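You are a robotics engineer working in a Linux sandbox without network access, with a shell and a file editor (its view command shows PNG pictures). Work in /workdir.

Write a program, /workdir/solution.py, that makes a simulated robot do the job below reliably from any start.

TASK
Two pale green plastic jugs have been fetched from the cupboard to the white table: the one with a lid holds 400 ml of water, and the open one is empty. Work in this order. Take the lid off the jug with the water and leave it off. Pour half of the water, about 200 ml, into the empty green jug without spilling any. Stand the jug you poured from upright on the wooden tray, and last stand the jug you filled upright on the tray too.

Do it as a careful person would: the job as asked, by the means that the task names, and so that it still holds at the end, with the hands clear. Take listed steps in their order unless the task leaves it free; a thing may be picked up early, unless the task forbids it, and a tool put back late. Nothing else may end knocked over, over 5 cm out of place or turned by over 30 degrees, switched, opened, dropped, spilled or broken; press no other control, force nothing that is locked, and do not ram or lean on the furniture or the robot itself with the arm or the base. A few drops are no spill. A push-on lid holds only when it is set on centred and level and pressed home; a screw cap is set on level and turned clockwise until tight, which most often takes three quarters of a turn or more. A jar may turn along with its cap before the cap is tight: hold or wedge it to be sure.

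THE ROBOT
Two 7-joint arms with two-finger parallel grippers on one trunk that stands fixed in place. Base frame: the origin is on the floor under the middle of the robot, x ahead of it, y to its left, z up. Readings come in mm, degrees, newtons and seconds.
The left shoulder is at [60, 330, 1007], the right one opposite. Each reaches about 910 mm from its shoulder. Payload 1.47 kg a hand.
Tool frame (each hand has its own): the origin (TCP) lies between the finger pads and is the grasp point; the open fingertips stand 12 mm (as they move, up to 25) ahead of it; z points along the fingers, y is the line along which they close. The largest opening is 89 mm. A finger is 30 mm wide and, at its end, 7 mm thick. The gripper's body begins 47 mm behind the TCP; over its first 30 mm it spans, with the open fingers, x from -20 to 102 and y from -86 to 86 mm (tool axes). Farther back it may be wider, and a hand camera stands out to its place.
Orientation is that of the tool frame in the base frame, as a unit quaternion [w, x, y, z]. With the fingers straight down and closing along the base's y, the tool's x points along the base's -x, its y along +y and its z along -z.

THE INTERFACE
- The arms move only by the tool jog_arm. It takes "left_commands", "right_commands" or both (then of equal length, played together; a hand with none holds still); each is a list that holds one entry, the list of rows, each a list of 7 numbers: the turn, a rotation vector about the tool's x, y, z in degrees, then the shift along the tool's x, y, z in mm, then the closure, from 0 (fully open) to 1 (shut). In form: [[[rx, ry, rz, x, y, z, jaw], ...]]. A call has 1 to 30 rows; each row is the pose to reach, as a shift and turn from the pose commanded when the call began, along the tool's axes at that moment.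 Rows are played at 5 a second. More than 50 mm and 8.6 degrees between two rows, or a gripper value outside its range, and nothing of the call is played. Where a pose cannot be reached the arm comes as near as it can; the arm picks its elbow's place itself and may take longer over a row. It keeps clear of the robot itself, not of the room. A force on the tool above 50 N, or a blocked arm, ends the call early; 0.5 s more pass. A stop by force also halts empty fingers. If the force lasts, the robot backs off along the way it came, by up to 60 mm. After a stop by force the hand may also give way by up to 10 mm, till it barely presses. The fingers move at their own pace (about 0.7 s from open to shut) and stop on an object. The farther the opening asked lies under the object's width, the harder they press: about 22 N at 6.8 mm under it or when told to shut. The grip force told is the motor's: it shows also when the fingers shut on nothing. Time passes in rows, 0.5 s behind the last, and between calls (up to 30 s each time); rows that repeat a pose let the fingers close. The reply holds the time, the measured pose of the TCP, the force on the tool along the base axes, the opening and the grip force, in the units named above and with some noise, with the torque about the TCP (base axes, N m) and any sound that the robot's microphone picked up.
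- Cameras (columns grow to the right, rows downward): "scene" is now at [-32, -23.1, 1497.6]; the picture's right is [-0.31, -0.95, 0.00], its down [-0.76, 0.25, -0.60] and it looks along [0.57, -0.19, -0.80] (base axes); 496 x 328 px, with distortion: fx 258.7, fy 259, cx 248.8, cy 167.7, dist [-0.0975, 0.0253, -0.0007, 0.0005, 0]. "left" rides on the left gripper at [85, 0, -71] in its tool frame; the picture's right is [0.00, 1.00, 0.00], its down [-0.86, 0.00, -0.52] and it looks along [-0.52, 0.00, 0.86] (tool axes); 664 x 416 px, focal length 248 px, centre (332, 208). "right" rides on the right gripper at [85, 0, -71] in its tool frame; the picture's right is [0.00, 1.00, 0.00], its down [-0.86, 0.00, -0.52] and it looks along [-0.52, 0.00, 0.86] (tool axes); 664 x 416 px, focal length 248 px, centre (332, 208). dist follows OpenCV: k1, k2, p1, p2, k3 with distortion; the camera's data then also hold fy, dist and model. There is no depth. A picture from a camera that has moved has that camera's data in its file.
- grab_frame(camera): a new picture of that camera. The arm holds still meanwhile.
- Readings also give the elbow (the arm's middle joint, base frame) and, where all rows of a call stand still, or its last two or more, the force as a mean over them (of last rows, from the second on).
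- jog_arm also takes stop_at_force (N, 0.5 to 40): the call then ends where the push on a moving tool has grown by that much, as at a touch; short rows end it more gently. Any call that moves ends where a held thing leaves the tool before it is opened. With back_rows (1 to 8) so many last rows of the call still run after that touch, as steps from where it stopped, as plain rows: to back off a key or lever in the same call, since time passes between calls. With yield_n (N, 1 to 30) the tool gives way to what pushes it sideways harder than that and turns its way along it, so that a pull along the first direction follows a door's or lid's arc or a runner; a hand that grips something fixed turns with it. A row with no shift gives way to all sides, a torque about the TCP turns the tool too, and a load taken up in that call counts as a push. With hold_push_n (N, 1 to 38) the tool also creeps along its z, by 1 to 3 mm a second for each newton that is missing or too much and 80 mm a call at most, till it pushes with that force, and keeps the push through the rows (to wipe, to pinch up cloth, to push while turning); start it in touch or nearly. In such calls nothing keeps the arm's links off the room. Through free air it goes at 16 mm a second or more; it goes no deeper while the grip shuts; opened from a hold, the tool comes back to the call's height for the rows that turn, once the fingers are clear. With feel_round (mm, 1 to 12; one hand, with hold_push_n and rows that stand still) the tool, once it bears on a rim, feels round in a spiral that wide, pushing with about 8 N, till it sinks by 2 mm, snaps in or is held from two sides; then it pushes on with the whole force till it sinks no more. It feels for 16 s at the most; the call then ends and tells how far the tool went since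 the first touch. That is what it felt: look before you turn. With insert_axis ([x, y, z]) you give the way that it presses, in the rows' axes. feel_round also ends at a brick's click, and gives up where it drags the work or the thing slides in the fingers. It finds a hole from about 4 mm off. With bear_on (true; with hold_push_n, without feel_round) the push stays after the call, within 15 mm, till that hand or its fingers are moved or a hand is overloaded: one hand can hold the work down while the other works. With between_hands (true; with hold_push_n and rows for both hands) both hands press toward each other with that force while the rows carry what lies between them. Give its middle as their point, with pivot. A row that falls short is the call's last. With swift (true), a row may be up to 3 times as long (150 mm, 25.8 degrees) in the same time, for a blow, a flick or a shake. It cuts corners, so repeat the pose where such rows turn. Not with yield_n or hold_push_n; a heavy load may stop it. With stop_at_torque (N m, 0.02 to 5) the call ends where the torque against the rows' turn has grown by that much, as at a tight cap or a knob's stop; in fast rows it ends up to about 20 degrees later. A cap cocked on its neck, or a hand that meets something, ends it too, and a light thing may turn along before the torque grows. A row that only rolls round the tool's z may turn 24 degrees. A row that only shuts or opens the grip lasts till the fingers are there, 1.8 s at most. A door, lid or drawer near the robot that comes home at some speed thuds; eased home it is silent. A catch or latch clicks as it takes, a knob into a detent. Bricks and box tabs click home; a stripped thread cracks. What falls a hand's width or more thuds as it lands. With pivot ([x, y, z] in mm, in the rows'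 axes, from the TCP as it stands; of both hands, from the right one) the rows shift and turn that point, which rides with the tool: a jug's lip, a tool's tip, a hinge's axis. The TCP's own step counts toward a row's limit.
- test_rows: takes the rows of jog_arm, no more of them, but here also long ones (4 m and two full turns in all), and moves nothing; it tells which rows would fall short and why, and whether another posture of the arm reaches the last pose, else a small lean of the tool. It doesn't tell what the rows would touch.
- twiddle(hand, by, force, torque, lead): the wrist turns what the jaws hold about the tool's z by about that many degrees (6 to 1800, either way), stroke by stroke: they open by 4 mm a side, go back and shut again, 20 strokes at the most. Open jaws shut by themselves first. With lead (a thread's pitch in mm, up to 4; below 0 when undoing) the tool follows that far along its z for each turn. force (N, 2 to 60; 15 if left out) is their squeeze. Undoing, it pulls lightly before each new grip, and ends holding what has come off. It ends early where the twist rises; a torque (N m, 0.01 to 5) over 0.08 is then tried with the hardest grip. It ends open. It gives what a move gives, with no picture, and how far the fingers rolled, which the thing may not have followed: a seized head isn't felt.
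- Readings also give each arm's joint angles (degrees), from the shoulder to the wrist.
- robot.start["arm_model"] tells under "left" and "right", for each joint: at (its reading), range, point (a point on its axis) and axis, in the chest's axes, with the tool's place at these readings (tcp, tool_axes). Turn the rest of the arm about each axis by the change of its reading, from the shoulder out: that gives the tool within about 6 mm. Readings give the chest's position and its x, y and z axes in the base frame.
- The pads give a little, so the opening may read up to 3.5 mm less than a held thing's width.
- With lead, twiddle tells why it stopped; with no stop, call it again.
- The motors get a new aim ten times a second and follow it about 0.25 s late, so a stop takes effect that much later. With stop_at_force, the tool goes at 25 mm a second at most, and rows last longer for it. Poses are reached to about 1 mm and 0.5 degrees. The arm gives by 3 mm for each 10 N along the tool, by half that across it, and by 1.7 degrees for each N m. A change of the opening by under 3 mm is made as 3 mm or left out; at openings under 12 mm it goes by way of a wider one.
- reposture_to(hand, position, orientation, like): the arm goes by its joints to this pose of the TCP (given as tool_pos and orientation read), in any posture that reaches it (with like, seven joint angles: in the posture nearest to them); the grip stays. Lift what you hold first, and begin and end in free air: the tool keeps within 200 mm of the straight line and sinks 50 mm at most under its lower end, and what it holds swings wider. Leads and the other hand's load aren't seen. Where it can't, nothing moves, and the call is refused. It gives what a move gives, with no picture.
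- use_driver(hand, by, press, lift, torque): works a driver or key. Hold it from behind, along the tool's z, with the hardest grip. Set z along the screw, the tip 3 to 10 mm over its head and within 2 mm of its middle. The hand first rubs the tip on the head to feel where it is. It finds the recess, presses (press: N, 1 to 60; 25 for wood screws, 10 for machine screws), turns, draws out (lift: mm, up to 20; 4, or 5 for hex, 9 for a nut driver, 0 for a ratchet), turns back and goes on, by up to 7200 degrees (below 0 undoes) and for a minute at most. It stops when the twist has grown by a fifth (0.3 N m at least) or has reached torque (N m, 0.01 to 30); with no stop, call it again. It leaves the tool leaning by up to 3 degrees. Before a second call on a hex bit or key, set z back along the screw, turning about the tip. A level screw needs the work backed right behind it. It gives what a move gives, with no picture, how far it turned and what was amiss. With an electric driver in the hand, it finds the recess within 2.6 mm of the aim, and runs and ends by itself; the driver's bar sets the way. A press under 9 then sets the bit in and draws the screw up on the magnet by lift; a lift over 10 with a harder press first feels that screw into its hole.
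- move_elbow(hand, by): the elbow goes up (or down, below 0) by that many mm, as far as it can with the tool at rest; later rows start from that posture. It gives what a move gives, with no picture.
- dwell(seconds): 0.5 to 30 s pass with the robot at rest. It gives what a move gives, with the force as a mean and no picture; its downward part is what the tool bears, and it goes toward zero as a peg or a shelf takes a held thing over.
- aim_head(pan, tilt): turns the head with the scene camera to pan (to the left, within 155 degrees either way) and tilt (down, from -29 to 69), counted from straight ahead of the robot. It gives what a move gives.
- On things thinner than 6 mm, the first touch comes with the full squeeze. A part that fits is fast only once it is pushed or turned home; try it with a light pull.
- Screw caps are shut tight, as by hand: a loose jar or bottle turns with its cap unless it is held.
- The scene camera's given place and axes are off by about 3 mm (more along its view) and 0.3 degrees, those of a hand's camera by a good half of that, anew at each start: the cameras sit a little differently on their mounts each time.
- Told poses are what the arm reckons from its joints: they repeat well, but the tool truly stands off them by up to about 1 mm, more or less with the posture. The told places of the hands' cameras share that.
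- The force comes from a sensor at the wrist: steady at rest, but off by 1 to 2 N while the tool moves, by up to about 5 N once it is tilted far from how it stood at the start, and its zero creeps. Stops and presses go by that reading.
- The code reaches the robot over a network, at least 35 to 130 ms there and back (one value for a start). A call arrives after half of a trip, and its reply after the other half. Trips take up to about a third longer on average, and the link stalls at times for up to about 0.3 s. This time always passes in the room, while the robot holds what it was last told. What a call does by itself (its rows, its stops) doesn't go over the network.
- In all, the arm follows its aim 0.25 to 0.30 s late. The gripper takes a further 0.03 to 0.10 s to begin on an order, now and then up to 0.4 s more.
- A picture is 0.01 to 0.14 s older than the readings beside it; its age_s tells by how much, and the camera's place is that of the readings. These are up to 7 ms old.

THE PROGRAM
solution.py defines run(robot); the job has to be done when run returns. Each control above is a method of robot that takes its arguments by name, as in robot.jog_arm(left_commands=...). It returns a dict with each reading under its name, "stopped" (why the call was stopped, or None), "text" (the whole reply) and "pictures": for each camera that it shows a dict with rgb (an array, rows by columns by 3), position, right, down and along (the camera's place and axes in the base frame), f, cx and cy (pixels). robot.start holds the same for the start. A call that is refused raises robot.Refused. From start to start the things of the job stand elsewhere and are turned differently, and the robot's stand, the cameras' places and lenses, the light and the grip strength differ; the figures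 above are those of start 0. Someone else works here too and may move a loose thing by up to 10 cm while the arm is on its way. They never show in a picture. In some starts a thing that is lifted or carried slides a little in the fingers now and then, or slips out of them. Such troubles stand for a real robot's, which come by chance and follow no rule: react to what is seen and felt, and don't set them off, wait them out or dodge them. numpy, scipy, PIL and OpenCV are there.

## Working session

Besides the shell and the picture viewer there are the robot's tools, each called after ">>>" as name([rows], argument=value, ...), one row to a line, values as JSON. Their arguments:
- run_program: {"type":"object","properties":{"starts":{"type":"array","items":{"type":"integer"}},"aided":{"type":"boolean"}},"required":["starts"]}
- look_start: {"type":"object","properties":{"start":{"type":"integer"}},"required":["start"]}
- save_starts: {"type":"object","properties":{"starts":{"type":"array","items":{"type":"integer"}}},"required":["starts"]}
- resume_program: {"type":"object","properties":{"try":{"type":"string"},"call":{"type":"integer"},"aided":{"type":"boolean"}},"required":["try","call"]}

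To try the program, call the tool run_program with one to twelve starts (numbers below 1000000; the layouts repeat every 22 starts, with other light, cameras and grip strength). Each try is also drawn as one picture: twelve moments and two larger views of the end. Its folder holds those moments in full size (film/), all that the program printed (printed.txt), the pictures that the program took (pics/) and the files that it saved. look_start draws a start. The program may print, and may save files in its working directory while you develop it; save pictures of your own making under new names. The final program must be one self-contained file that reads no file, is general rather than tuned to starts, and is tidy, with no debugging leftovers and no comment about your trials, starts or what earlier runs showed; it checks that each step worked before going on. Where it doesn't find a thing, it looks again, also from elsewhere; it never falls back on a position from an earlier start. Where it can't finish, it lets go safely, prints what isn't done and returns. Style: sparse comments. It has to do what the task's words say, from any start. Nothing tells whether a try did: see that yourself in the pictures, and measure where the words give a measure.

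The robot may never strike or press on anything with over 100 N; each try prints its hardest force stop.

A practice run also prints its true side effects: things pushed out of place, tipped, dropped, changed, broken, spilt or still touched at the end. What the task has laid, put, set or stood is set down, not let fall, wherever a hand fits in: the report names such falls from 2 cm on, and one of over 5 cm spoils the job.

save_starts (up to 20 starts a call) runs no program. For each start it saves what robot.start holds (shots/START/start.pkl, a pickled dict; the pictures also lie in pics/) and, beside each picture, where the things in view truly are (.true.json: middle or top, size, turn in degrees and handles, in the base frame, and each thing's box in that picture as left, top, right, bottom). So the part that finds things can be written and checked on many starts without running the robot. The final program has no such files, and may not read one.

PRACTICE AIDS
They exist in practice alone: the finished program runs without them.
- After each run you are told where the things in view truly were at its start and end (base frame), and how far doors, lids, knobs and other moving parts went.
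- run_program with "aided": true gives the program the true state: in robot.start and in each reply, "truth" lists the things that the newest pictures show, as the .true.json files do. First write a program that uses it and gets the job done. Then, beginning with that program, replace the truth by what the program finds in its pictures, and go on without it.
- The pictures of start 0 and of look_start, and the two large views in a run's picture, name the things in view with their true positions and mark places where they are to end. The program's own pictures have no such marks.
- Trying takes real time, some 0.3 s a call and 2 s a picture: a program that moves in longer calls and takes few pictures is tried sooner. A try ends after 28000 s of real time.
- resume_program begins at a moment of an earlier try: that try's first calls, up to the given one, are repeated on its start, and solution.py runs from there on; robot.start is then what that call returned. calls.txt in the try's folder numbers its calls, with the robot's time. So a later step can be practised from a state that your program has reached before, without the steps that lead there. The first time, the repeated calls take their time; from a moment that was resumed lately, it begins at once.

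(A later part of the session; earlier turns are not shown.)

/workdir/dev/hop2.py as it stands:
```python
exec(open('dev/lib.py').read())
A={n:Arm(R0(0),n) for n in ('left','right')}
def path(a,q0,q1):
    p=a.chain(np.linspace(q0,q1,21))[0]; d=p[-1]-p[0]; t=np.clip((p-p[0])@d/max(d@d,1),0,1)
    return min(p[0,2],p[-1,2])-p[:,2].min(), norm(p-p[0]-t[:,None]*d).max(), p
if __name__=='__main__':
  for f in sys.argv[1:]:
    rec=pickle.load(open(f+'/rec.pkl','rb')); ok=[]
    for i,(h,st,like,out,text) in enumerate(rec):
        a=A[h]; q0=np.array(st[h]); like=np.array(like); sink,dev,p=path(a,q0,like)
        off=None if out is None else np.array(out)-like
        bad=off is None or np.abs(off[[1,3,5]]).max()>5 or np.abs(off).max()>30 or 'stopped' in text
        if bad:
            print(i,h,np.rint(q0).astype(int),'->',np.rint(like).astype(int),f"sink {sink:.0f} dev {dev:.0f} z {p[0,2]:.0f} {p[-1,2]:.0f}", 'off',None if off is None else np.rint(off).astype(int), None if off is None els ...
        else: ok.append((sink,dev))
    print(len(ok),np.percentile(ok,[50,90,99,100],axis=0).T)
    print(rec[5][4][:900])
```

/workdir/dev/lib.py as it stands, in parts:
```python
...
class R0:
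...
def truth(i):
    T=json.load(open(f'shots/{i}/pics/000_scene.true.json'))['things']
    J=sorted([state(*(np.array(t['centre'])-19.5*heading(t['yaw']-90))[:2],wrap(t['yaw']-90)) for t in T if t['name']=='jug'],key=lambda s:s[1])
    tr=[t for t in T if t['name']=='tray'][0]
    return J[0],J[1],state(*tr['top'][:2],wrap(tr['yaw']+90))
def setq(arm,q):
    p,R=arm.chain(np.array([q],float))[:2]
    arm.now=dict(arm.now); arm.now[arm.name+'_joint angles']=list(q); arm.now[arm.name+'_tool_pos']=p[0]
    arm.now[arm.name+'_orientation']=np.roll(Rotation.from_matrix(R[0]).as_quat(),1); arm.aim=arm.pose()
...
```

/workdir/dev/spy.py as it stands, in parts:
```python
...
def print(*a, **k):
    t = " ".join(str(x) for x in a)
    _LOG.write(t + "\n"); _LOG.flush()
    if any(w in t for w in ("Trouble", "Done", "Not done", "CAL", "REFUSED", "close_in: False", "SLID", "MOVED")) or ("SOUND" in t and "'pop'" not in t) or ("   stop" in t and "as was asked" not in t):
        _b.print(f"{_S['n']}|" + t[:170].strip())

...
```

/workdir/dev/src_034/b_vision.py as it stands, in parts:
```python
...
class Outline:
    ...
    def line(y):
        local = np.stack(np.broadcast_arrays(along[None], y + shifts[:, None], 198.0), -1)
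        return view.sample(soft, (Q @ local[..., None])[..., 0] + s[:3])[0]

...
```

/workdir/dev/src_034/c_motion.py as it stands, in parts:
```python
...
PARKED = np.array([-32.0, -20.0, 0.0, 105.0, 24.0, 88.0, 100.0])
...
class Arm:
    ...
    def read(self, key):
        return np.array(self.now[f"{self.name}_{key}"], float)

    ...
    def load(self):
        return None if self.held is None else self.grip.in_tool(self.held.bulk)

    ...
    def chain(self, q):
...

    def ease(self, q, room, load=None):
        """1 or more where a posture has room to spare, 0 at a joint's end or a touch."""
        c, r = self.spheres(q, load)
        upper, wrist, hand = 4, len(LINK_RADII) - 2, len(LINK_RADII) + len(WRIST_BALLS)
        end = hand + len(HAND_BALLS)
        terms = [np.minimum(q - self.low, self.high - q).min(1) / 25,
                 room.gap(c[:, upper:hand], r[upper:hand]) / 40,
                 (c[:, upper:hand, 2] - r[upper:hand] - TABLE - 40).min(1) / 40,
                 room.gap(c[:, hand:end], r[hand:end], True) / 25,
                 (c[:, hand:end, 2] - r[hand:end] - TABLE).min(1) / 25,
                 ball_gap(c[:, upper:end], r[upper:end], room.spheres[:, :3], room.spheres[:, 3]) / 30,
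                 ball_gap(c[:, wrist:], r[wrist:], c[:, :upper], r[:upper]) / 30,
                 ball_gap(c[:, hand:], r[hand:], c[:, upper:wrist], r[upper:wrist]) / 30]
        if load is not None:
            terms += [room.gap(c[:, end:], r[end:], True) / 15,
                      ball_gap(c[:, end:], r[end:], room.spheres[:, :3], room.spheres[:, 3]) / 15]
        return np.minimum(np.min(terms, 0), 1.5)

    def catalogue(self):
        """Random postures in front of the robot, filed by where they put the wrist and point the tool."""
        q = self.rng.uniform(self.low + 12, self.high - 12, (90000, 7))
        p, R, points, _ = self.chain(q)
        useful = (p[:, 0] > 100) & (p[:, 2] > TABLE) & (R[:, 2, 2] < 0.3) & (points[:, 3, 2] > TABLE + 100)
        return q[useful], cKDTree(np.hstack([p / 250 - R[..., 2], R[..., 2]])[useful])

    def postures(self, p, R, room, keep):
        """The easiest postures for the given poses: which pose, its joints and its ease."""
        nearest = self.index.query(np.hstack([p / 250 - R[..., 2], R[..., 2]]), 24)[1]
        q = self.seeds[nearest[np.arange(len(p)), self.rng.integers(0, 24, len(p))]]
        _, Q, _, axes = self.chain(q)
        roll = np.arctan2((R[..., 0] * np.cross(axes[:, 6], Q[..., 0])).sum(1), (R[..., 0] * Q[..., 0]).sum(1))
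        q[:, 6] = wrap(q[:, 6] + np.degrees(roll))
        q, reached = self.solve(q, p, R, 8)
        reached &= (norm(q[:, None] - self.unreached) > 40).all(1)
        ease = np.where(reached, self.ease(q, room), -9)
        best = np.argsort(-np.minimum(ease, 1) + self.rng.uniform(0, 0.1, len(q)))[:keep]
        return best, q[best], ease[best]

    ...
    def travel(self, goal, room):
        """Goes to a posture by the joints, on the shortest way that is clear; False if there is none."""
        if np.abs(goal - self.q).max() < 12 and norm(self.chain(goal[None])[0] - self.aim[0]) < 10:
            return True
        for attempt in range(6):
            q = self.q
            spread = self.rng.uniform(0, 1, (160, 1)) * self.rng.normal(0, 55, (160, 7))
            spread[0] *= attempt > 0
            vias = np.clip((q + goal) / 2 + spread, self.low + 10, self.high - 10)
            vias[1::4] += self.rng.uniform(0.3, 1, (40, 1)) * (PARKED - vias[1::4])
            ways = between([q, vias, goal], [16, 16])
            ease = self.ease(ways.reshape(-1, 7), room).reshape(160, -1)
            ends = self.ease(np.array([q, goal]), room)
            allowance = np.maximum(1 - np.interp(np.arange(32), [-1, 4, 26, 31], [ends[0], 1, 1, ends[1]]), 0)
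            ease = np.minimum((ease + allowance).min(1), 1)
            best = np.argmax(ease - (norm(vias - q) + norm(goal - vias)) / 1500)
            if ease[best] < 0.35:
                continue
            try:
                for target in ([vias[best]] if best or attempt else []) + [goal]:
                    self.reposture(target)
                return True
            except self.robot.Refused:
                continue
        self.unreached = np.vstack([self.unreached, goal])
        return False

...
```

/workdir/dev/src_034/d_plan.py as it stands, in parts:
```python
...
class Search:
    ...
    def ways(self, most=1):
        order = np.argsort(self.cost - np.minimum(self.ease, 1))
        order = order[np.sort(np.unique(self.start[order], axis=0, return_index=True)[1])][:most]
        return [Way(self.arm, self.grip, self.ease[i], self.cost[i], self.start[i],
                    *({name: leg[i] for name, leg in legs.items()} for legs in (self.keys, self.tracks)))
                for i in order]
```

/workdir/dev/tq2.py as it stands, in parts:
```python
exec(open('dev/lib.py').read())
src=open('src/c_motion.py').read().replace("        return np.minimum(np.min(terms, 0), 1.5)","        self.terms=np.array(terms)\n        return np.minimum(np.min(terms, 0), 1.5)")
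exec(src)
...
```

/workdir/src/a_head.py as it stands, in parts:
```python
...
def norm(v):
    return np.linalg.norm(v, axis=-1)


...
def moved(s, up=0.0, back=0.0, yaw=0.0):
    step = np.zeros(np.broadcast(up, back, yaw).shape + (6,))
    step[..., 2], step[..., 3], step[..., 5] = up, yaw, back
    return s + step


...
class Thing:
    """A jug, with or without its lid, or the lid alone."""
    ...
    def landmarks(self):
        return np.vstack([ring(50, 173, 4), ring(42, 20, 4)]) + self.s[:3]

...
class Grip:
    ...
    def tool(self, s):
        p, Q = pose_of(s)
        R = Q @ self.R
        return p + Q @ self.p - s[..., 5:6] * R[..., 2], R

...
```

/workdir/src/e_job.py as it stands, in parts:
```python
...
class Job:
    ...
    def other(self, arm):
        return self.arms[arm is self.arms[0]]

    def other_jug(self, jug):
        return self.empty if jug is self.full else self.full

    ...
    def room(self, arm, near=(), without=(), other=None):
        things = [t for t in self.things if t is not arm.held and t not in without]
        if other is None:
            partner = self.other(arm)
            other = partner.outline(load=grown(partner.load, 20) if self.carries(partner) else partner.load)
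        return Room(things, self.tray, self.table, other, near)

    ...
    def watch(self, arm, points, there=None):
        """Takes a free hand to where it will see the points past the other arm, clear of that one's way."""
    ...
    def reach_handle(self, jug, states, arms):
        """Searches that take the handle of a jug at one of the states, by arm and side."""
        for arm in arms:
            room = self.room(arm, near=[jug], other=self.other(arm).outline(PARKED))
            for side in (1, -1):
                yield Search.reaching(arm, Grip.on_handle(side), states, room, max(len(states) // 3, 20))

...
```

```bash
cd /workdir; python3 dev/hop4.py; python3 dev/hop2.py runs/039* | grep -- '->'; python3 - <<'E'
exec(open('dev/hop2.py').read().split("if __name__")[0])
rows=[]
for f in glob.glob('runs/*/rec.pkl'):
    for i,(h,st,like,out,text) in enumerate(pickle.load(open(f,'rb'))):
        if out is None: print('refused',np.rint(st[h]),np.rint(like),text[:80]); continue
        off=np.array(out)-like; bad=np.abs(off[[1,3,5]]).max()>6 or np.abs(off).max()>40
        p,R,pts,_=A[h].chain(np.array([like])); rows.append((pts[0,4,2],bad,p[0,2],pts[0,4,:2]))
for r in sorted(rows,key=lambda r:r[0])[:25]: print(r)
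E
```

```text
['wrist', 'elbow', 'wr_end', 'wsink', 'wz', 'toolz', 'camz', 'other', 'trunk', 'self', 'self2', 'lim']
[[-190.84 -463.56 -255.71    0.    910.41   -1.     -0.87   14.3     4.3     9.4    28.96    7.2 ]
 [ -13.42  -41.3   -91.09    0.    976.07   -0.98   -0.49   43.57   32.72   57.77   50.11   21.72]
 [  40.76   93.48   35.67    0.   1019.66   -0.91   -0.17   98.13   67.96   94.8    85.56   30.87]
 [ 133.27  233.43  136.47    0.   1123.67   -0.46    0.82  324.84  175.2   177.19  145.82   50.28]
 [ 223.76  334.92  230.15    0.   1386.59   -0.21    0.93  449.75  230.7   243.66  189.02   75.  ]
 [ 257.28  502.76  257.82   31.02 1655.34    0.94    1.    480.    254.71  272.2   203.39   91.48]]
039 97 [ -7  45  38 106 -83 -48  38]
    [-23.37 171.66 -37.32   0.   971.33  -0.12   0.98 307.37 218.63 200.61 123.12  47.09]
    [-24.8  171.66 -32.71   7.25 977.15  -0.12   0.97 307.16 218.63 203.25 108.69  33.5 ]
038 53 [ 141 -106   -3  115  -16  161   60]
    [ 231.79 -118.23  231.79    0.   1326.8    -0.99    0.07  416.32  134.     45.69   12.93   10.  ]
    [ 240.76  -31.07  240.76    0.   1335.95   -0.99    0.07  416.29  162.36   65.72   54.8    28.4 ]
038 88 [-31  46  44 126 -83 -53  11]
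    [-44.99 218.78 -54.27   0.   918.98  -0.08   1.   191.32 223.73 158.21 128.38  42.29]
    [ -28.07   62.75   36.54   49.73 1009.53   -0.08    1.    191.32  164.27  112.54  161.28   31.9 ]
038 130 [  88  -60 -123  143 -119  -45   31]
    [-71.93 168.92 -71.93   0.   888.04  -0.     0.97 395.98 133.09  76.71 140.25  38.21]
    [ 52.95 186.74  60.27   1.02 994.25  -0.42   0.86 395.98 102.41  50.06 175.64  19.9 ]
038 266 [-79  91 127 158 -94  57  60]
    [ 171.47   73.18   80.41    0.   1157.91   -0.51    0.83  307.32  160.15   64.44  148.57   23.04]
    [  29.89  144.16  120.72  141.58 1198.27   -0.51    0.83  263.53  132.96   99.05  148.57   33.1 ]
039 53 [-165   46  -60    7  -66  152  104]
    [  47.48 -208.07   47.48    0.   1447.43   -0.39    0.48  387.93   42.89  247.39   31.64   10.  ]
    [  62.12 -174.26   62.12    0.   1462.13   -0.39    0.48  385.75   31.17  260.66   48.32   31.3 ]
039 254 [-116   93  103  107  -22   73  -82]
    [  68.73   40.07   47.6     0.   1082.75   -0.29    0.94  480.    160.3   124.29  173.03   25.28]
    [  68.73   73.57   61.9     0.   1096.25   -0.29    0.94  480.    176.06  124.29  176.51   39.5 ]
28 left [ -7  51  76 111  42 -17 -60] -> [  3  68  89 131  34 -63 -84] sink 9 dev 20 z 978 965 off [ 0 -5 -3  1  0  2  6] [ 9. 18.] 
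53 right [-154   12  -93   22  -67  140  109] -> [-165   46  -60    7  -66  152  104] sink 0 dev 37 z 1515 1400 off [ 21  -7 -17  26  14  -6  16] [ 0. 33.] 
86 left [-153   15 -145   40  -93  108  -11] -> [-153   -4 -146   74 -125   63   68] sink 0 dev 73 z 1680 1586 off None None 
92 left [-159  -40  -87    7 -152  -24  115] -> [-123   -8  -36   39 -151  -33  100] sink 0 dev 218 z 1690 1688 off None None 
97 left [ -49   52   61  103 -143  -54   66] -> [ -7  45  38 106 -83 -48  38] sink 0 dev 12 z 995 1009 off [ 21  -7 -26  -1   9 -14   5] [ 9. 21.] 
209 right [ 71 -12  -9  69 -63 125  15] -> [ 95 -49 -50  71 -41 122 -41] sink 0 dev 49 z 1408 1265 off [-6  6 -4  1  7 -4 -5] [ 0. 36.] 
140 left [-138   37 -150  147 -118   64  135] -> [-138   73 -145  151 -106   85  143] sink 0 dev 31 z 1267 1432 off None None 
201 left [-29  57  69 115  35  -5 -81] -> [-23  72  92 131  34 -63 -89] sink 0 dev 24 z 869 965 off [ 0 -5 -3  1 -1  3  6] [ 0. 20.] 
254 right [-110   84   91  121  -24   46  -70] -> [-116   93  103  107  -22   73  -82] sink 0 dev 7 z 965 1035 off [ -3 -14  -7   1  15  -3 -12] [ 0. 10.] 
refused [-153.   15. -145.   40.  -93.  108.  -11.] [-153.   -4. -146.   74. -125.   63.   68.] it found no way there; nothing moved
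refused [-159.  -40.  -87.    7. -152.  -24.  115.] [-123.   -8.  -36.   39. -151.  -33.  100.] it found no way there; nothing moved
refused [-138.   37. -150.  147. -118.   64.  135.] [-138.   73. -145.  151. -106.   85.  143.] it found no way there; nothing moved
(np.float64(888.0445514999906), np.True_, np.float64(959.9750939156945), array([ 322. , -487.7]))
(np.float64(910.4093596346625), np.False_, np.float64(859.2746794266895), array([246.4, -80.5]))
(np.float64(912.0070066841223), np.False_, np.float64(837.5744537707822), array([ 573.3, -600.1]))
(np.float64(914.2058659840411), np.False_, np.float64(857.8051958322012), array([ 485.2, -694.1]))
(np.float64(918.9824167141709), np.True_, np.float64(973.2558612077714), array([450.3, 263.7]))
(np.float64(919.3591061076309), np.False_, np.float64(902.9754849695742), array([613.7, 442.2]))
(np.float64(932.7563976419614), np.False_, np.float64(930.9474805817871), array([341.8,  70.1]))
(np.float64(942.2603232481608), np.False_, np.float64(941.1170242810597), array([422.8, 106.1]))
(np.float64(943.9805639134445), np.False_, np.float64(958.1441912612098), array([418.6,  41.3]))
(np.float64(948.9863714283325), np.False_, np.float64(949.1633210730284), array([  90.4, -728.4]))
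(np.float64(952.4251337267641), np.False_, np.float64(848.2569399870868), array([192.5, -97.2]))
(np.float64(952.9218660623145), np.False_, np.float64(904.7769566935797), array([ 291.9, -797.1]))
(np.float64(955.162095785437), np.False_, np.float64(961.7457443327605), array([348.7, 296.3]))
(np.float64(958.3558600590637), np.False_, np.float64(917.3763955265065), array([630.4, 613.8]))
(np.float64(958.4947821298667), np.False_, np.float64(968.5750194514033), array([373.2, -17.8]))
(np.float64(958.8756576837668), np.False_, np.float64(837.637779489139), array([393.5, 276. ]))
(np.float64(962.6044347203741), np.False_, np.float64(1003.7300210090515), array([405.3, 103.1]))
(np.float64(964.5268986327874), np.False_, np.float64(966.9196907817625), array([327.6,  25. ]))
(np.float64(966.3102412520666), np.False_, np.float64(940.243473814801), array([639.4, 288.7]))
(np.float64(967.5722826166003), np.False_, np.float64(917.3419626753914), array([573.2, 408.7]))
(np.float64(971.332221815872), np.True_, np.float64(1008.6555271582679), array([501.6, 132.2]))
(np.float64(972.0063214129466), np.False_, np.float64(960.7715843647022), array([183.9, -56.7]))
(np.float64(972.9414784886291), np.False_, np.float64(854.6360616079403), array([ 399.3, -758.8]))
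(np.float64(974.6909107933348), np.False_, np.float64(770.3263529394391), array([433. , 373.8]))
(np.float64(974.7736368669404), np.False_, np.float64(811.4194813693654), array([391.6, 124.2]))
```

```bash
cd /workdir; cat > dev/hop5.py <<'E'
exec(open('dev/hop2.py').read().split("if __name__")[0])
import re
rows=[]
for f in glob.glob('runs/*/rec.pkl'):
    for i,(h,st,like,out,text) in enumerate(pickle.load(open(f,'rb'))):
        if out is not None: rows.append((h,np.array(like),np.array(out)-like))
n=len(rows)
for f in sorted(glob.glob('runs/02[4-9]*/log.txt')+glob.glob('runs/03*/log.txt')):
    for l in open(f):
        m=re.search(r'repost (\d+) (\w+) \[([^\]]*)\] off \[([^\]]*)\]',l)
        if m and np.abs(np.array(m[4].split(),float)[[1,3,5]]).max()>6: rows.append((m[2],np.array(m[3].split(),float),np.array(m[4].split(),float)))
im=np.full((800,1400,3),255,np.uint8)
for k,(h,q,d) in sorted(enumerate(rows),key=lambda r:np.abs(r[1][2][[1,3,5]]).max()):
    p,R,pts,_=A[h].chain(q[None]); o=np.abs(d[[1,3,5]]).max(); col=(190,190,190) if o<3 else (255,150,0) if o<6 else (0,180,0) if o<26 else (0,0,255)
    for j,x0 in ((3,0),(4,700)):
        cv2.circle(im,(int(x0+(p[0,2]-750)*.7),int(800-(pts[0,j,2]-800)*.9)),2 if o<3 else 4,col,-1)
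    if o>6: print(np.rint(q).astype(int),f"off {o:.0f} tool {p[0,2]:.0f} elbow {pts[0,3,2]-p[0,2]:.0f} wrist {pts[0,4,2]-p[0,2]:.0f} ->", np.rint(A[h].chain((q+d)[None])[2][0,3:5,2]-p[0,2]), np.rint(p[0,:2]))
for x0 in (0,700): cv2.line(im,(x0+35,800),(x0+int(950*.7),int(800-900*.9)),(0,0,0))
cv2.imwrite('dev/o.png',im)
E
python3 dev/hop5.py
```

```text
[ 48 -55 -72 116 -75  17  63] off 7 tool 1223 elbow -35 wrist 6 -> [-8.  3.] [ 526. -701.]
[  86  -60  -86   61    9   94 -102] off 8 tool 1237 elbow -82 wrist 51 -> [-58.  59.] [ 522. -620.]
[ 48 -56 -71 116 -78  18  65] off 8 tool 1229 elbow -44 wrist 4 -> [-13.   1.] [ 521. -705.]
[ 64 -89 -69 153 -24  51 -44] off 10 tool 1041 elbow -11 wrist 66 -> [39. 77.] [391. 234.]
[ 55 -59 -54 115  -2  74  -5] off 11 tool 1201 elbow -17 wrist 118 -> [ 26. 128.] [443. 408.]
[ 79 -56 -84  85  20  76 -59] off 12 tool 1233 elbow -58 wrist 32 -> [-19.  43.] [ 559. -528.]
[ 94 -69 -62  81 -19  72 -23] off 14 tool 1286 elbow -150 wrist 41 -> [-99.  54.] [595. 447.]
[ -7  45  38 106 -83 -48  38] off 14 tool 1009 elbow 175 wrist -37 -> [195. -32.] [ 491. -123.]
[-116   93  103  107  -22   73  -82] off 14 tool 1035 elbow -30 wrist 48 -> [35. 61.] [ 485. -578.]
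[ 48 -44 -65  96  34  79 -13] off 15 tool 1329 elbow -96 wrist 35 -> [-57.  46.] [455. 485.]
[  8 -39 -35 121  67  73 106] off 15 tool 1347 elbow -86 wrist 1 -> [-63.   6.] [ 433. -382.]
[ 61 -40 -85 101 -91 -13  75] off 16 tool 1326 elbow -93 wrist -63 -> [-95.  29.] [ 575. -654.]
[-18   2  36 105  28  45  21] off 18 tool 1110 elbow 189 wrist 166 -> [178. 134.] [613.  90.]
[ 99 -70 -52  86   2  55 -67] off 20 tool 1446 elbow -308 wrist -79 -> [-235.  -58.] [ 540. -355.]
[ 58 -56 -74 104  31  57 -31] off 20 tool 1257 elbow -73 wrist 2 -> [-8. 19.] [ 525. -558.]
[ 55 -56 -51 102   0  82  -8] off 20 tool 1273 elbow -75 wrist 110 -> [ -8. 128.] [ 426. -441.]
[-28  61  51 132 -26 -62 -13] off 22 tool 904 elbow 214 wrist -37 -> [117.  -0.] [597.  51.]
[ 52 -57 -52 102   1  86 -18] off 23 tool 1267 elbow -73 wrist 113 -> [  1. 134.] [ 406. -451.]
[ 48 -62 -67 112   8  47  -9] off 26 tool 1231 elbow -70 wrist 23 -> [20. 52.] [ 486. -618.]
[-165   46  -60    7  -66  152  104] off 26 tool 1400 elbow -208 wrist 47 -> [-174.   62.] [-217. -257.]
[  73  -30 -119  149 -126  -68   12] off 29 tool 1005 elbow 242 wrist -37 -> [146. -11.] [336. 295.]
[ 141 -106   -3  115  -16  161   60] off 30 tool 1095 elbow -118 wrist 232 -> [-31. 241.] [ 252. -421.]
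[-42  46  74 132 -15 -39  -6] off 33 tool 1055 elbow 146 wrist -32 -> [19. 41.] [610.  19.]
[-31  46  44 126 -83 -53  11] off 47 tool 973 elbow 209 wrist -54 -> [53. 36.] [497.  16.]
[  88  -60 -123  143 -119  -45   31] off 48 tool 960 elbow 169 wrist -72 -> [161.  34.] [ 429. -264.]
[-48  45  26 129 -82 -62  37] off 76 tool 905 elbow 276 wrist -35 -> [ -2. -22.] [ 559. -269.]
[ -38   53   30  114 -113  -67   15] off 96 tool 912 elbow 234 wrist -45 -> [99. 36.] [482. 155.]
[ 133  -73  -91   93 -120    2   99] off 122 tool 1136 elbow -43 wrist -34 -> [46. -4.] [722.  88.]
[-79  91 127 158 -94  57  60] off 122 tool 1077 elbow -42 wrist 80 -> [207. 121.] [388.  86.]
```

View /workdir/dev/o.png

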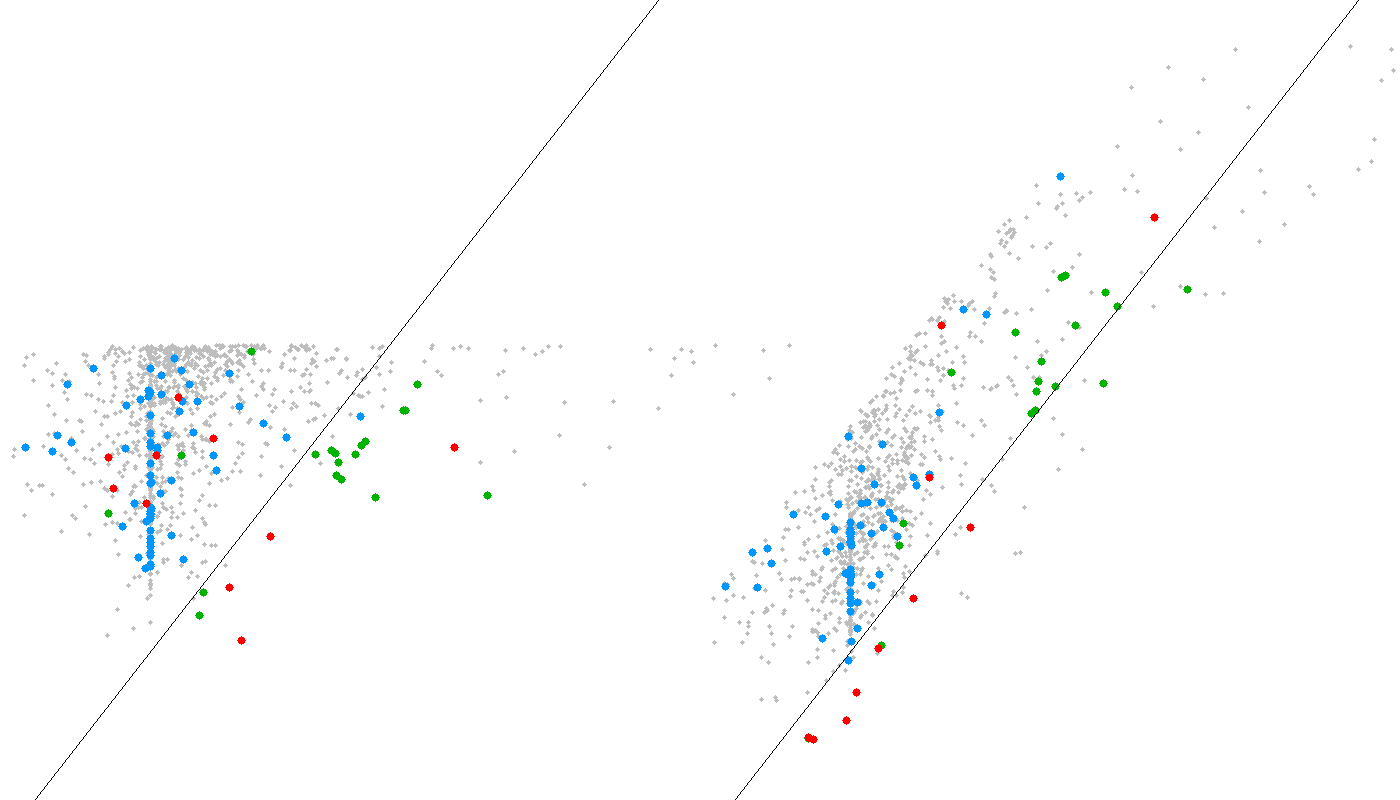

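```bash
cd /workdir; cat dev/tp.py; python3 - <<'E'
p='src/c_motion.py'; s=open(p).read()
def rep(a,b):
    global s
    assert s.count(a)==1,(s.count(a),a); s=s.replace(a,b)
rep('def ease(self, q, room, load=None):','def ease(self, q, room, load=None, by_joints=False):')
rep('''        return np.minimum(np.min(terms, 0), 1.5)
''','''        if by_joints:
            # A joint move would pick another posture rather than end with elbow or wrist under the tool.
            terms.append((np.minimum(c[:, upper + 1, 2] + 10, c[:, wrist + 1, 2] + 35) - c[:, end - 1, 2]) / 40)
        return np.minimum(np.min(terms, 0), 1.5)
''')
rep('ease = np.where(reached, self.ease(q, room), -9)','ease = np.where(reached, self.ease(q, room, by_joints=True), -9)')
rep('self.ease(ways.reshape(-1, 7), room).reshape','self.ease(ways.reshape(-1, 7), room, by_joints=True).reshape')
rep('ends = self.ease(np.array([q, goal]), room)','ends = self.ease(np.array([q, goal]), room, by_joints=True)')
open(p,'w').write(s)
E
cat > dev/tt.py <<'E'
exec(open('dev/lib.py').read())
if os.environ.get('OLD'):
    _e=Arm.ease; Arm.ease=lambda s,q,room,load=None,by_joints=False:_e(s,q,room,load)
class Fake(R0):
    class Refused(Exception): pass
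hops=[]
def rp(self,goal):
    n=int(np.ceil((np.abs(goal - self.q) / [45, 45, 60, 45, 70, 60, 120]).max())); hops.append(n); setq(self,goal)
Arm.reposture=rp
stat={'to':[], 'back':[], 'watch':[]}; T=[]
for i in map(int,sys.argv[1:]):
    r=Fake(i); j=Job(r); f,e,t=truth(i); j.full,j.empty=Thing('f',f,lid=True),Thing('e',e); j.things=[j.full,j.empty]; j.tray=t
    for a in j.arms: setq(a,PARKED)
    rng=np.random.default_rng(i)
    for k in range(12):
        arm=j.arms[k%2]; jug=j.things[k%4//2]
        ws=[w for s in j.reach_handle(jug,moved(jug.s,yaw=rng.uniform(-180,180,60)),[arm]) for w in s.ways(3) if w.ease>0.6]
        if not ws: continue
        w=ws[rng.integers(len(ws))]; t0=time.time()
        ok=arm.travel(w.start,j.room(arm)); stat['to'].append(ok); T.append(time.time()-t0)
        if not ok: print(i,'to',arm.name,np.rint(w.start))
        setq(arm,w.start); ok=arm.travel(PARKED,j.room(arm)); stat['back'].append(ok)
        if not ok: print(i,'back',arm.name,np.rint(w.start))
        setq(arm,PARKED); arm.unreached=np.zeros((0,7))
        o=j.other(arm); setq(arm,w.tracks['in'][-1]); j.watch(o,j.other_jug(jug).landmarks()); stat['watch'].append(norm(o.q-PARKED)>1)
        setq(arm,PARKED); setq(o,PARKED); o.unreached=np.zeros((0,7))
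print({k:(len(v),round(np.mean(v),3)) for k,v in stat.items()},'hops',np.mean(hops),'time',np.mean(T))
E
(OLD=1 python3 dev/tt.py 0 1 2 3 4 5 6 7 8 9 10 11 > /tmp/old.txt &  python3 dev/tt.py 0 1 2 3 4 5 6 7 8 9 10 11 > /tmp/new.txt; wait); cat /tmp/old.txt; echo; cat /tmp/new.txt
```

```text
exec(open('dev/lib.py').read())
def d(w): return 'None' if w is None else f"{w.arm.name[0]}{int(np.sign(w.grip.R[1,2])):+d}{'' if 'down' in w.keys else '*'} e{w.ease:.2f}"+(f" T({d(w.turn)} to {wrap(w.keys['in'][-1][3]):.0f})" if w.turn else '')
def plan(job,jug,pour):
    w=job.plan_taking(jug,pour,False)
    if w is None or w.ease<0.7: w=best_of([w,job.plan_taking(jug,pour,True)])
    return w
for i in map(int,sys.argv[1:]):
    r=R0(i%22); job=Job(r); A,B,T=truth(i%22)
    if i>=22:
        rng=np.random.default_rng(i); A[3],B[3]=rng.uniform(-180,180,2)
        for _ in range(100):
            k=rng.integers(3); S=[A.copy(),B.copy(),T.copy()]; S[k][:3]+=heading(rng.uniform(0,360))*rng.uniform(40,100)
            if norm(S[0][:2]-S[1][:2])>175 and max(S[0][0],S[1][0])<S[2][0]-205 and min(S[0][0],S[1][0])>385: A,B,T=S; break
    job.full,job.empty=Thing('full',A,lid=True),Thing('empty',B); job.things=[job.full,job.empty]; job.tray=T
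    V=[View(r.start['pictures'][c],np.vstack([a.outline()[:13 if a.name==c else None] for a in job.arms])) for c in ('scene','left','right')]
    job.table=Table(V,truth(i%22)[2]); job.lid=Thing('lid',A,False,True)
    for a in job.arms: setq(a,PARKED)
    t=time.time(); out=[f'{i} A {A[[0,1,3]].round()} B {B[[0,1,3]].round()}']
    w=plan(job,job.full,True); out.append(d(w))
    if w is not None:
        job.full.s=w.keys['in'][-1]; setq(w.arm,w.tracks['in'][-1])
        l=job.plan_lid(job.other(w.arm),job.full,job.full.s,w.arm.outline()); out.append('lid '+d(l)+(str(l.keys['down'][-1][:2])+f" c{l.cost:.2f} in {job.table.inside(between(list(l.keys['to stand']),[5]*4)).min():.0f}/{job.table.inside(job.full.s):.0f} len {norm(np.diff(l.keys['to stand'][:,:2],axis=0)).sum():.0f}" if l else ''))
        job.full.lid=False
        if l is not None: job.things.append(Thing('lid',l.keys['down'][-1],False,True))
        setq(w.arm,PARKED)
        if 'down' not in w.keys: w=plan(job,job.full,True); out.append('re '+d(w))
    if w is not None:
        out.append(f"pour {wrap(w.keys['pour'][-1][3]):.0f} at {(w.keys['down'][-1][:2]-T[:2]).round()}")
        job.full.s=w.keys['down'][-1]
        out.append('B '+d(plan(job,job.empty,False)))
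    print(*out,f'{time.time()-t:.0f}s',sep=' | ',flush=True)
1 back right [-130.  -62. -138.   51.  -93.  120.  120.]
5 to right [-147.   -1. -141.  135.  -69.   81.  136.]
5 back right [-147.   -1. -141.  135.  -69.   81.  136.]
6 to left [-143.    4. -142.  140. -108.   42.  136.]
6 back left [-143.    4. -142.  140. -108.   42.  136.]
6 back right [-141.  -53. -138.   71.  -96.  101.  118.]
7 to left [-150.  -28. -143.  128.   14.  -42.  -25.]
7 back left [-150.  -28. -143.  128.   14.  -42.  -25.]
9 to left [-145.  -25. -151.  107. -133.   27.  132.]
9 back left [-145.  -25. -151.  107. -133.   27.  132.]
10 to left [-140.  -41. -148.  103.   16.  -30.  -33.]
10 back left [-140.  -41. -148.  103.   16.  -30.  -33.]
10 to left [-147.  -41. -146.   86. -142.   14.  124.]
10 back left [-147.  -41. -146.   86. -142.   14.  124.]
{'to': (141, np.float64(0.957)), 'back': (141, np.float64(0.943)), 'watch': (141, np.float64(0.972))} hops 2.2915766738660905 time 0.3556214545635467

1 to right [-130.  -62. -138.   51.  -93.  120.  120.]
1 back right [-130.  -62. -138.   51.  -93.  120.  120.]
5 to right [-147.   -1. -141.  135.  -69.   81.  136.]
5 back right [-147.   -1. -141.  135.  -69.   81.  136.]
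6 to left [-143.    4. -142.  140. -108.   42.  136.]
6 back left [-143.    4. -142.  140. -108.   42.  136.]
6 to right [-141.  -53. -138.   71.  -96.  101.  118.]
6 back right [-141.  -53. -138.   71.  -96.  101.  118.]
7 to left [-150.  -28. -143.  128.   14.  -42.  -25.]
7 back left [-150.  -28. -143.  128.   14.  -42.  -25.]
9 to left [-145.  -25. -151.  107. -133.   27.  132.]
9 back left [-145.  -25. -151.  107. -133.   27.  132.]
10 to left [-140.  -41. -148.  103.   16.  -30.  -33.]
10 back left [-140.  -41. -148.  103.   16.  -30.  -33.]
10 to left [-147.  -41. -146.   86. -142.   14.  124.]
10 back left [-147.  -41. -146.   86. -142.   14.  124.]
{'to': (141, np.float64(0.943)), 'back': (141, np.float64(0.943)), 'watch': (141, np.float64(0.972))} hops 2.209643605870021 time 0.35503167632623767
```

```bash
cd /workdir; python3 - <<'E'
p='src/c_motion.py'; s=open(p).read()
def rep(a,b):
    global s
    assert s.count(a)==1,(s.count(a),a); s=s.replace(a,b)
rep('''        p, R, points, _ = self.chain(q)
        useful =''','''        q = q[np.abs(q[:, 0] + q[:, 2]) < 180]
        p, R, points, _ = self.chain(q)
        useful =''')
rep('''"""Random postures in front of the robot, filed by where they put the wrist and point the tool."""''','''"""Random postures with the shoulder not wound up, filed by the wrist's place and the tool's aim."""''')
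open(p,'w').write(s)
E
(python3 dev/tt.py 12 13 14 15 16 17 18 19 20 21 > /tmp/old.txt &  python3 dev/tt.py 0 1 2 3 4 5 6 7 8 9 10 11 > /tmp/new.txt; wait); cat /tmp/old.txt; echo; cat /tmp/new.txt; (python3 dev/tp.py 0 1 2 3 4 5 6 7 8 9 10 > /tmp/a.txt & python3 dev/tp.py 11 12 13 14 15 16 17 18 19 20 21 > /tmp/b.txt; wait); cat /tmp/a.txt /tmp/b.txt | cut -c1-260
```

```text
{'to': (114, np.float64(1.0)), 'back': (114, np.float64(1.0)), 'watch': (114, np.float64(0.965))} hops 2.2270408163265305 time 0.26936477945561993

{'to': (140, np.float64(1.0)), 'back': (140, np.float64(1.0)), 'watch': (140, np.float64(0.979))} hops 2.246913580246914 time 0.2601205246789115
0 A [ 580. -308. -120.] B [ 583. -118.   86.] | l+1 e0.76 T(r+0* e1.00 to -169) | lid r+0 e0.33[610. 110.] c0.80 in 176/176 len 420 | pour -143 at [ 0. 95.] | B r+1 e1.00 T(r+0* e1.00 to -173) | 42s
1 A [ 500. -183.  109.] B [483.  10. 160.] | l+1* e1.00 T(r+0* e1.00 to -146) | lid r+0 e1.00[ 680. -330.] c0.61 in 134/141 len 232 | re r-1 e0.96 | pour -140 at [-10. -95.] | B l+1 e1.00 | 28s
2 A [ 474. -107. -109.] B [558.  91. -74.] | r-1 e1.00 T(r+0* e1.00 to -145) | lid l+0 e1.00[600. 300.] c0.82 in 65/65 len 441 | pour -158 at [  0. -95.] | B l+1 e0.90 | 42s
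3 A [ 487. -263.  127.] B [525.  27. -12.] | l+1 e0.91 T(r+0* e1.00 to -156) | lid r+0 e1.00[ 580. -150.] c0.69 in 83/83 len 228 | pour -141 at [40. 75.] | B r+1 e1.00 | 29s
4 A [ 391. -215.   -5.] B [401.  34. -16.] | l+1* e1.00 T(r+0* e1.00 to -141) | lid r+0 e1.00[ 700. -330.] c0.60 in 36/36 len 383 | re r-1 e1.00 | pour -133 at [ -10. -105.] | B l-1 e1.00 | 33s
5 A [ 514. -202.  128.] B [491.   3.  24.] | l+1* e1.00 T(r+0* e1.00 to -146) | lid r+0 e1.00[ 590. -360.] c0.43 in 149/149 len 202 | re r-1 e1.00 | pour -135 at [ -10. -115.] | B l-1 e1.00 | 23s
6 A [ 404. -104.  -76.] B [577.  18. -85.] | r-1 e0.96 T(r+0* e1.00 to -142) | lid l+0 e0.78[ 590. -150.] c0.97 in 46/46 len 191 | pour -152 at [  10. -115.] | B l+1 e0.95 | 26s
7 A [ 508. -256.  -84.] B [524. -18. 126.] | l+1* e1.00 T(r+0* e1.00 to -134) | lid r+0 e1.00[ 730. -420.] c0.70 in 137/145 len 276 | re r-1 e1.00 | pour -145 at [  0. -85.] | B l+1 e1.00 | 19s
8 A [ 442. -252.   81.] B [451.  18.  30.] | l-1 e0.73 | lid r+0 e1.00[ 670. -370.] c0.55 in 88/88 len 272 | pour 133 at [-10. -95.] | B l-1 e1.00 | 5s
9 A [ 530. -260. -120.] B [ 506. -102.   80.] | l+1* e0.97 T(r+0* e1.00 to -151) | lid r+0 e0.99[520. 100.] c0.92 in 168/169 len 366 | re r-1 e1.00 | pour -155 at [  1. -85.] | B r-1 e1.00 | 21s
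10 A [ 530. -367. -120.] B [ 525. -176.  -92.] | l+1 e0.99 T(r+0* e1.00 to -159) | lid r+0 e1.00[550.  80.] c0.81 in 159/180 len 459 | pour -153 at [ 10. 105.] | B r+1 e1.00 T(r+0* e1.00 to -178) | 10s
11 A [ 485. -246. -111.] B [506. -44.  41.] | l+1 e1.00 T(r+0* e1.00 to -170) | lid r+0 e1.00[ 670. -370.] c0.69 in 131/131 len 223 | pour 133 at [20. 85.] | B r-1 e1.00 | 26s
12 A [ 514. -245.   94.] B [ 511.  157. -167.] | l-1 e0.98 T(r+0* e1.00 to 43) | lid r+0 e1.00[ 720. -270.] c0.48 in 151/151 len 209 | pour 26 at [  0. 105.] | B l-1 e1.00 | 23s
13 A [ 530. -326. -120.] B [501. -81. -43.] | l+1 e0.64 T(r+0* e1.00 to -147) | lid r+0 e1.00[550. 140.] c0.76 in 150/176 len 467 | pour -180 at [ 0. 75.] | B r+1 e0.91 | 19s
14 A [ 467. -196.  -54.] B [446.   6.  16.] | r+1 e0.87 T(r+0* e1.00 to -29) | lid l+0 e0.87[510. 160.] c1.46 in 58/58 len 386 | pour -41 at [  0. -75.] | B l-1 e1.00 | 42s
15 A [ 530. -314. -120.] B [514. -52. -71.] | l+1* e1.00 T(r+0* e1.00 to -152) | lid r+0 e0.86[550. 100.] c0.93 in 176/176 len 415 | re r-1 e1.00 | pour -139 at [ -20. -105.] | B l+1 e0.89 | 25s
16 A [ 525. -261.   41.] B [592.  32. 179.] | l+1 e0.80 T(r+0* e1.00 to -159) | lid r+0 e1.00[ 560. -120.] c1.18 in -24/-24 len 204 | pour -103 at [20. 95.] | B r-1 e1.00 | 29s
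17 A [ 454. -290.   80.] B [454. -92.  25.] | l+1 e0.93 T(r+0* e1.00 to -166) | lid r+0 e1.00[ 630. -430.] c0.77 in 91/91 len 225 | pour 134 at [-10.  75.] | B r+1 e1.00 | 12s
18 A [ 530. -324. -120.] B [533. -75. -99.] | l+1* e0.96 T(r+0* e1.00 to -150) | lid r+0 e1.00[490. 160.] c0.87 in 131/171 len 544 | re r-1 e0.99 | pour -160 at [-10. -95.] | B l+1 e1.00 | 16s
19 A [ 503. -210. -102.] B [513.  -4.  90.] | l+1* e1.00 T(r+0* e1.00 to -151) | lid r+0 e1.00[ 680. -350.] c0.95 in 111/144 len 235 | re r-1 e1.00 | pour -137 at [ -10. -105.] | B r-1 e1.00 | 24s
20 A [ 532. -258. -150.] B [533.  15. -35.] | l+1* e0.95 | lid r+0 e1.00[ 650. -390.] c0.84 in 119/119 len 177 | re r-1 e1.00 | pour -140 at [  10. -105.] | B r+1 e0.94 | 20s
21 A [ 437. -271. -126.] B [ 442.   74. -165.] | l-1 e0.58 T(r+0* e1.00 to 50) | lid r+0 e1.00[ 620. -330.] c0.54 in 74/74 len 246 | pour 15 at [-10. 105.] | B r-1 e1.00 | 14s
```

```bash
cd /workdir; ls; ls dev src; cat dev/build.sh; dev/build.sh dev/spy.py; wc -l solution.py src/*.py
```

```text
__pycache__
dev
pics
runs
shots
solution.py
src
start0
dev:
base.py
build.sh
cal.py
cg.py
cg2.py
cg3.py
e1.py
e2.py
e3.py
e4.py
e5.py
e6.py
e7.py
fake.py
fake2.py
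hop.py
hop2.py
hop3.py
hop4.py
hop5.py
kin0.py
level.pkl
level.py
level2.py
level3.py
level4.py
lib.py
mont.py
o.png
off.py
spy.py
src_034
t1.py
t2.py
tf.py
tf2.py
tl.py
tp.py
tp2.py
tp_a.txt
tp_b.txt
tq.py
tq2.py
tt.py
tv.py
vis0.py
w51.py
wg.py
x1.py
x2.py

src:
a_head.py
b_vision.py
c_motion.py
d_plan.py
e_job.py
#!/bin/bash
cd /workdir; cat src/*.py "$@" > solution.py; python3 -m py_compile solution.py && wc -l solution.py
1614 solution.py
  1614 solution.py
   193 src/a_head.py
   328 src/b_vision.py
   286 src/c_motion.py
   146 src/d_plan.py
   560 src/e_job.py
  3127 total
```

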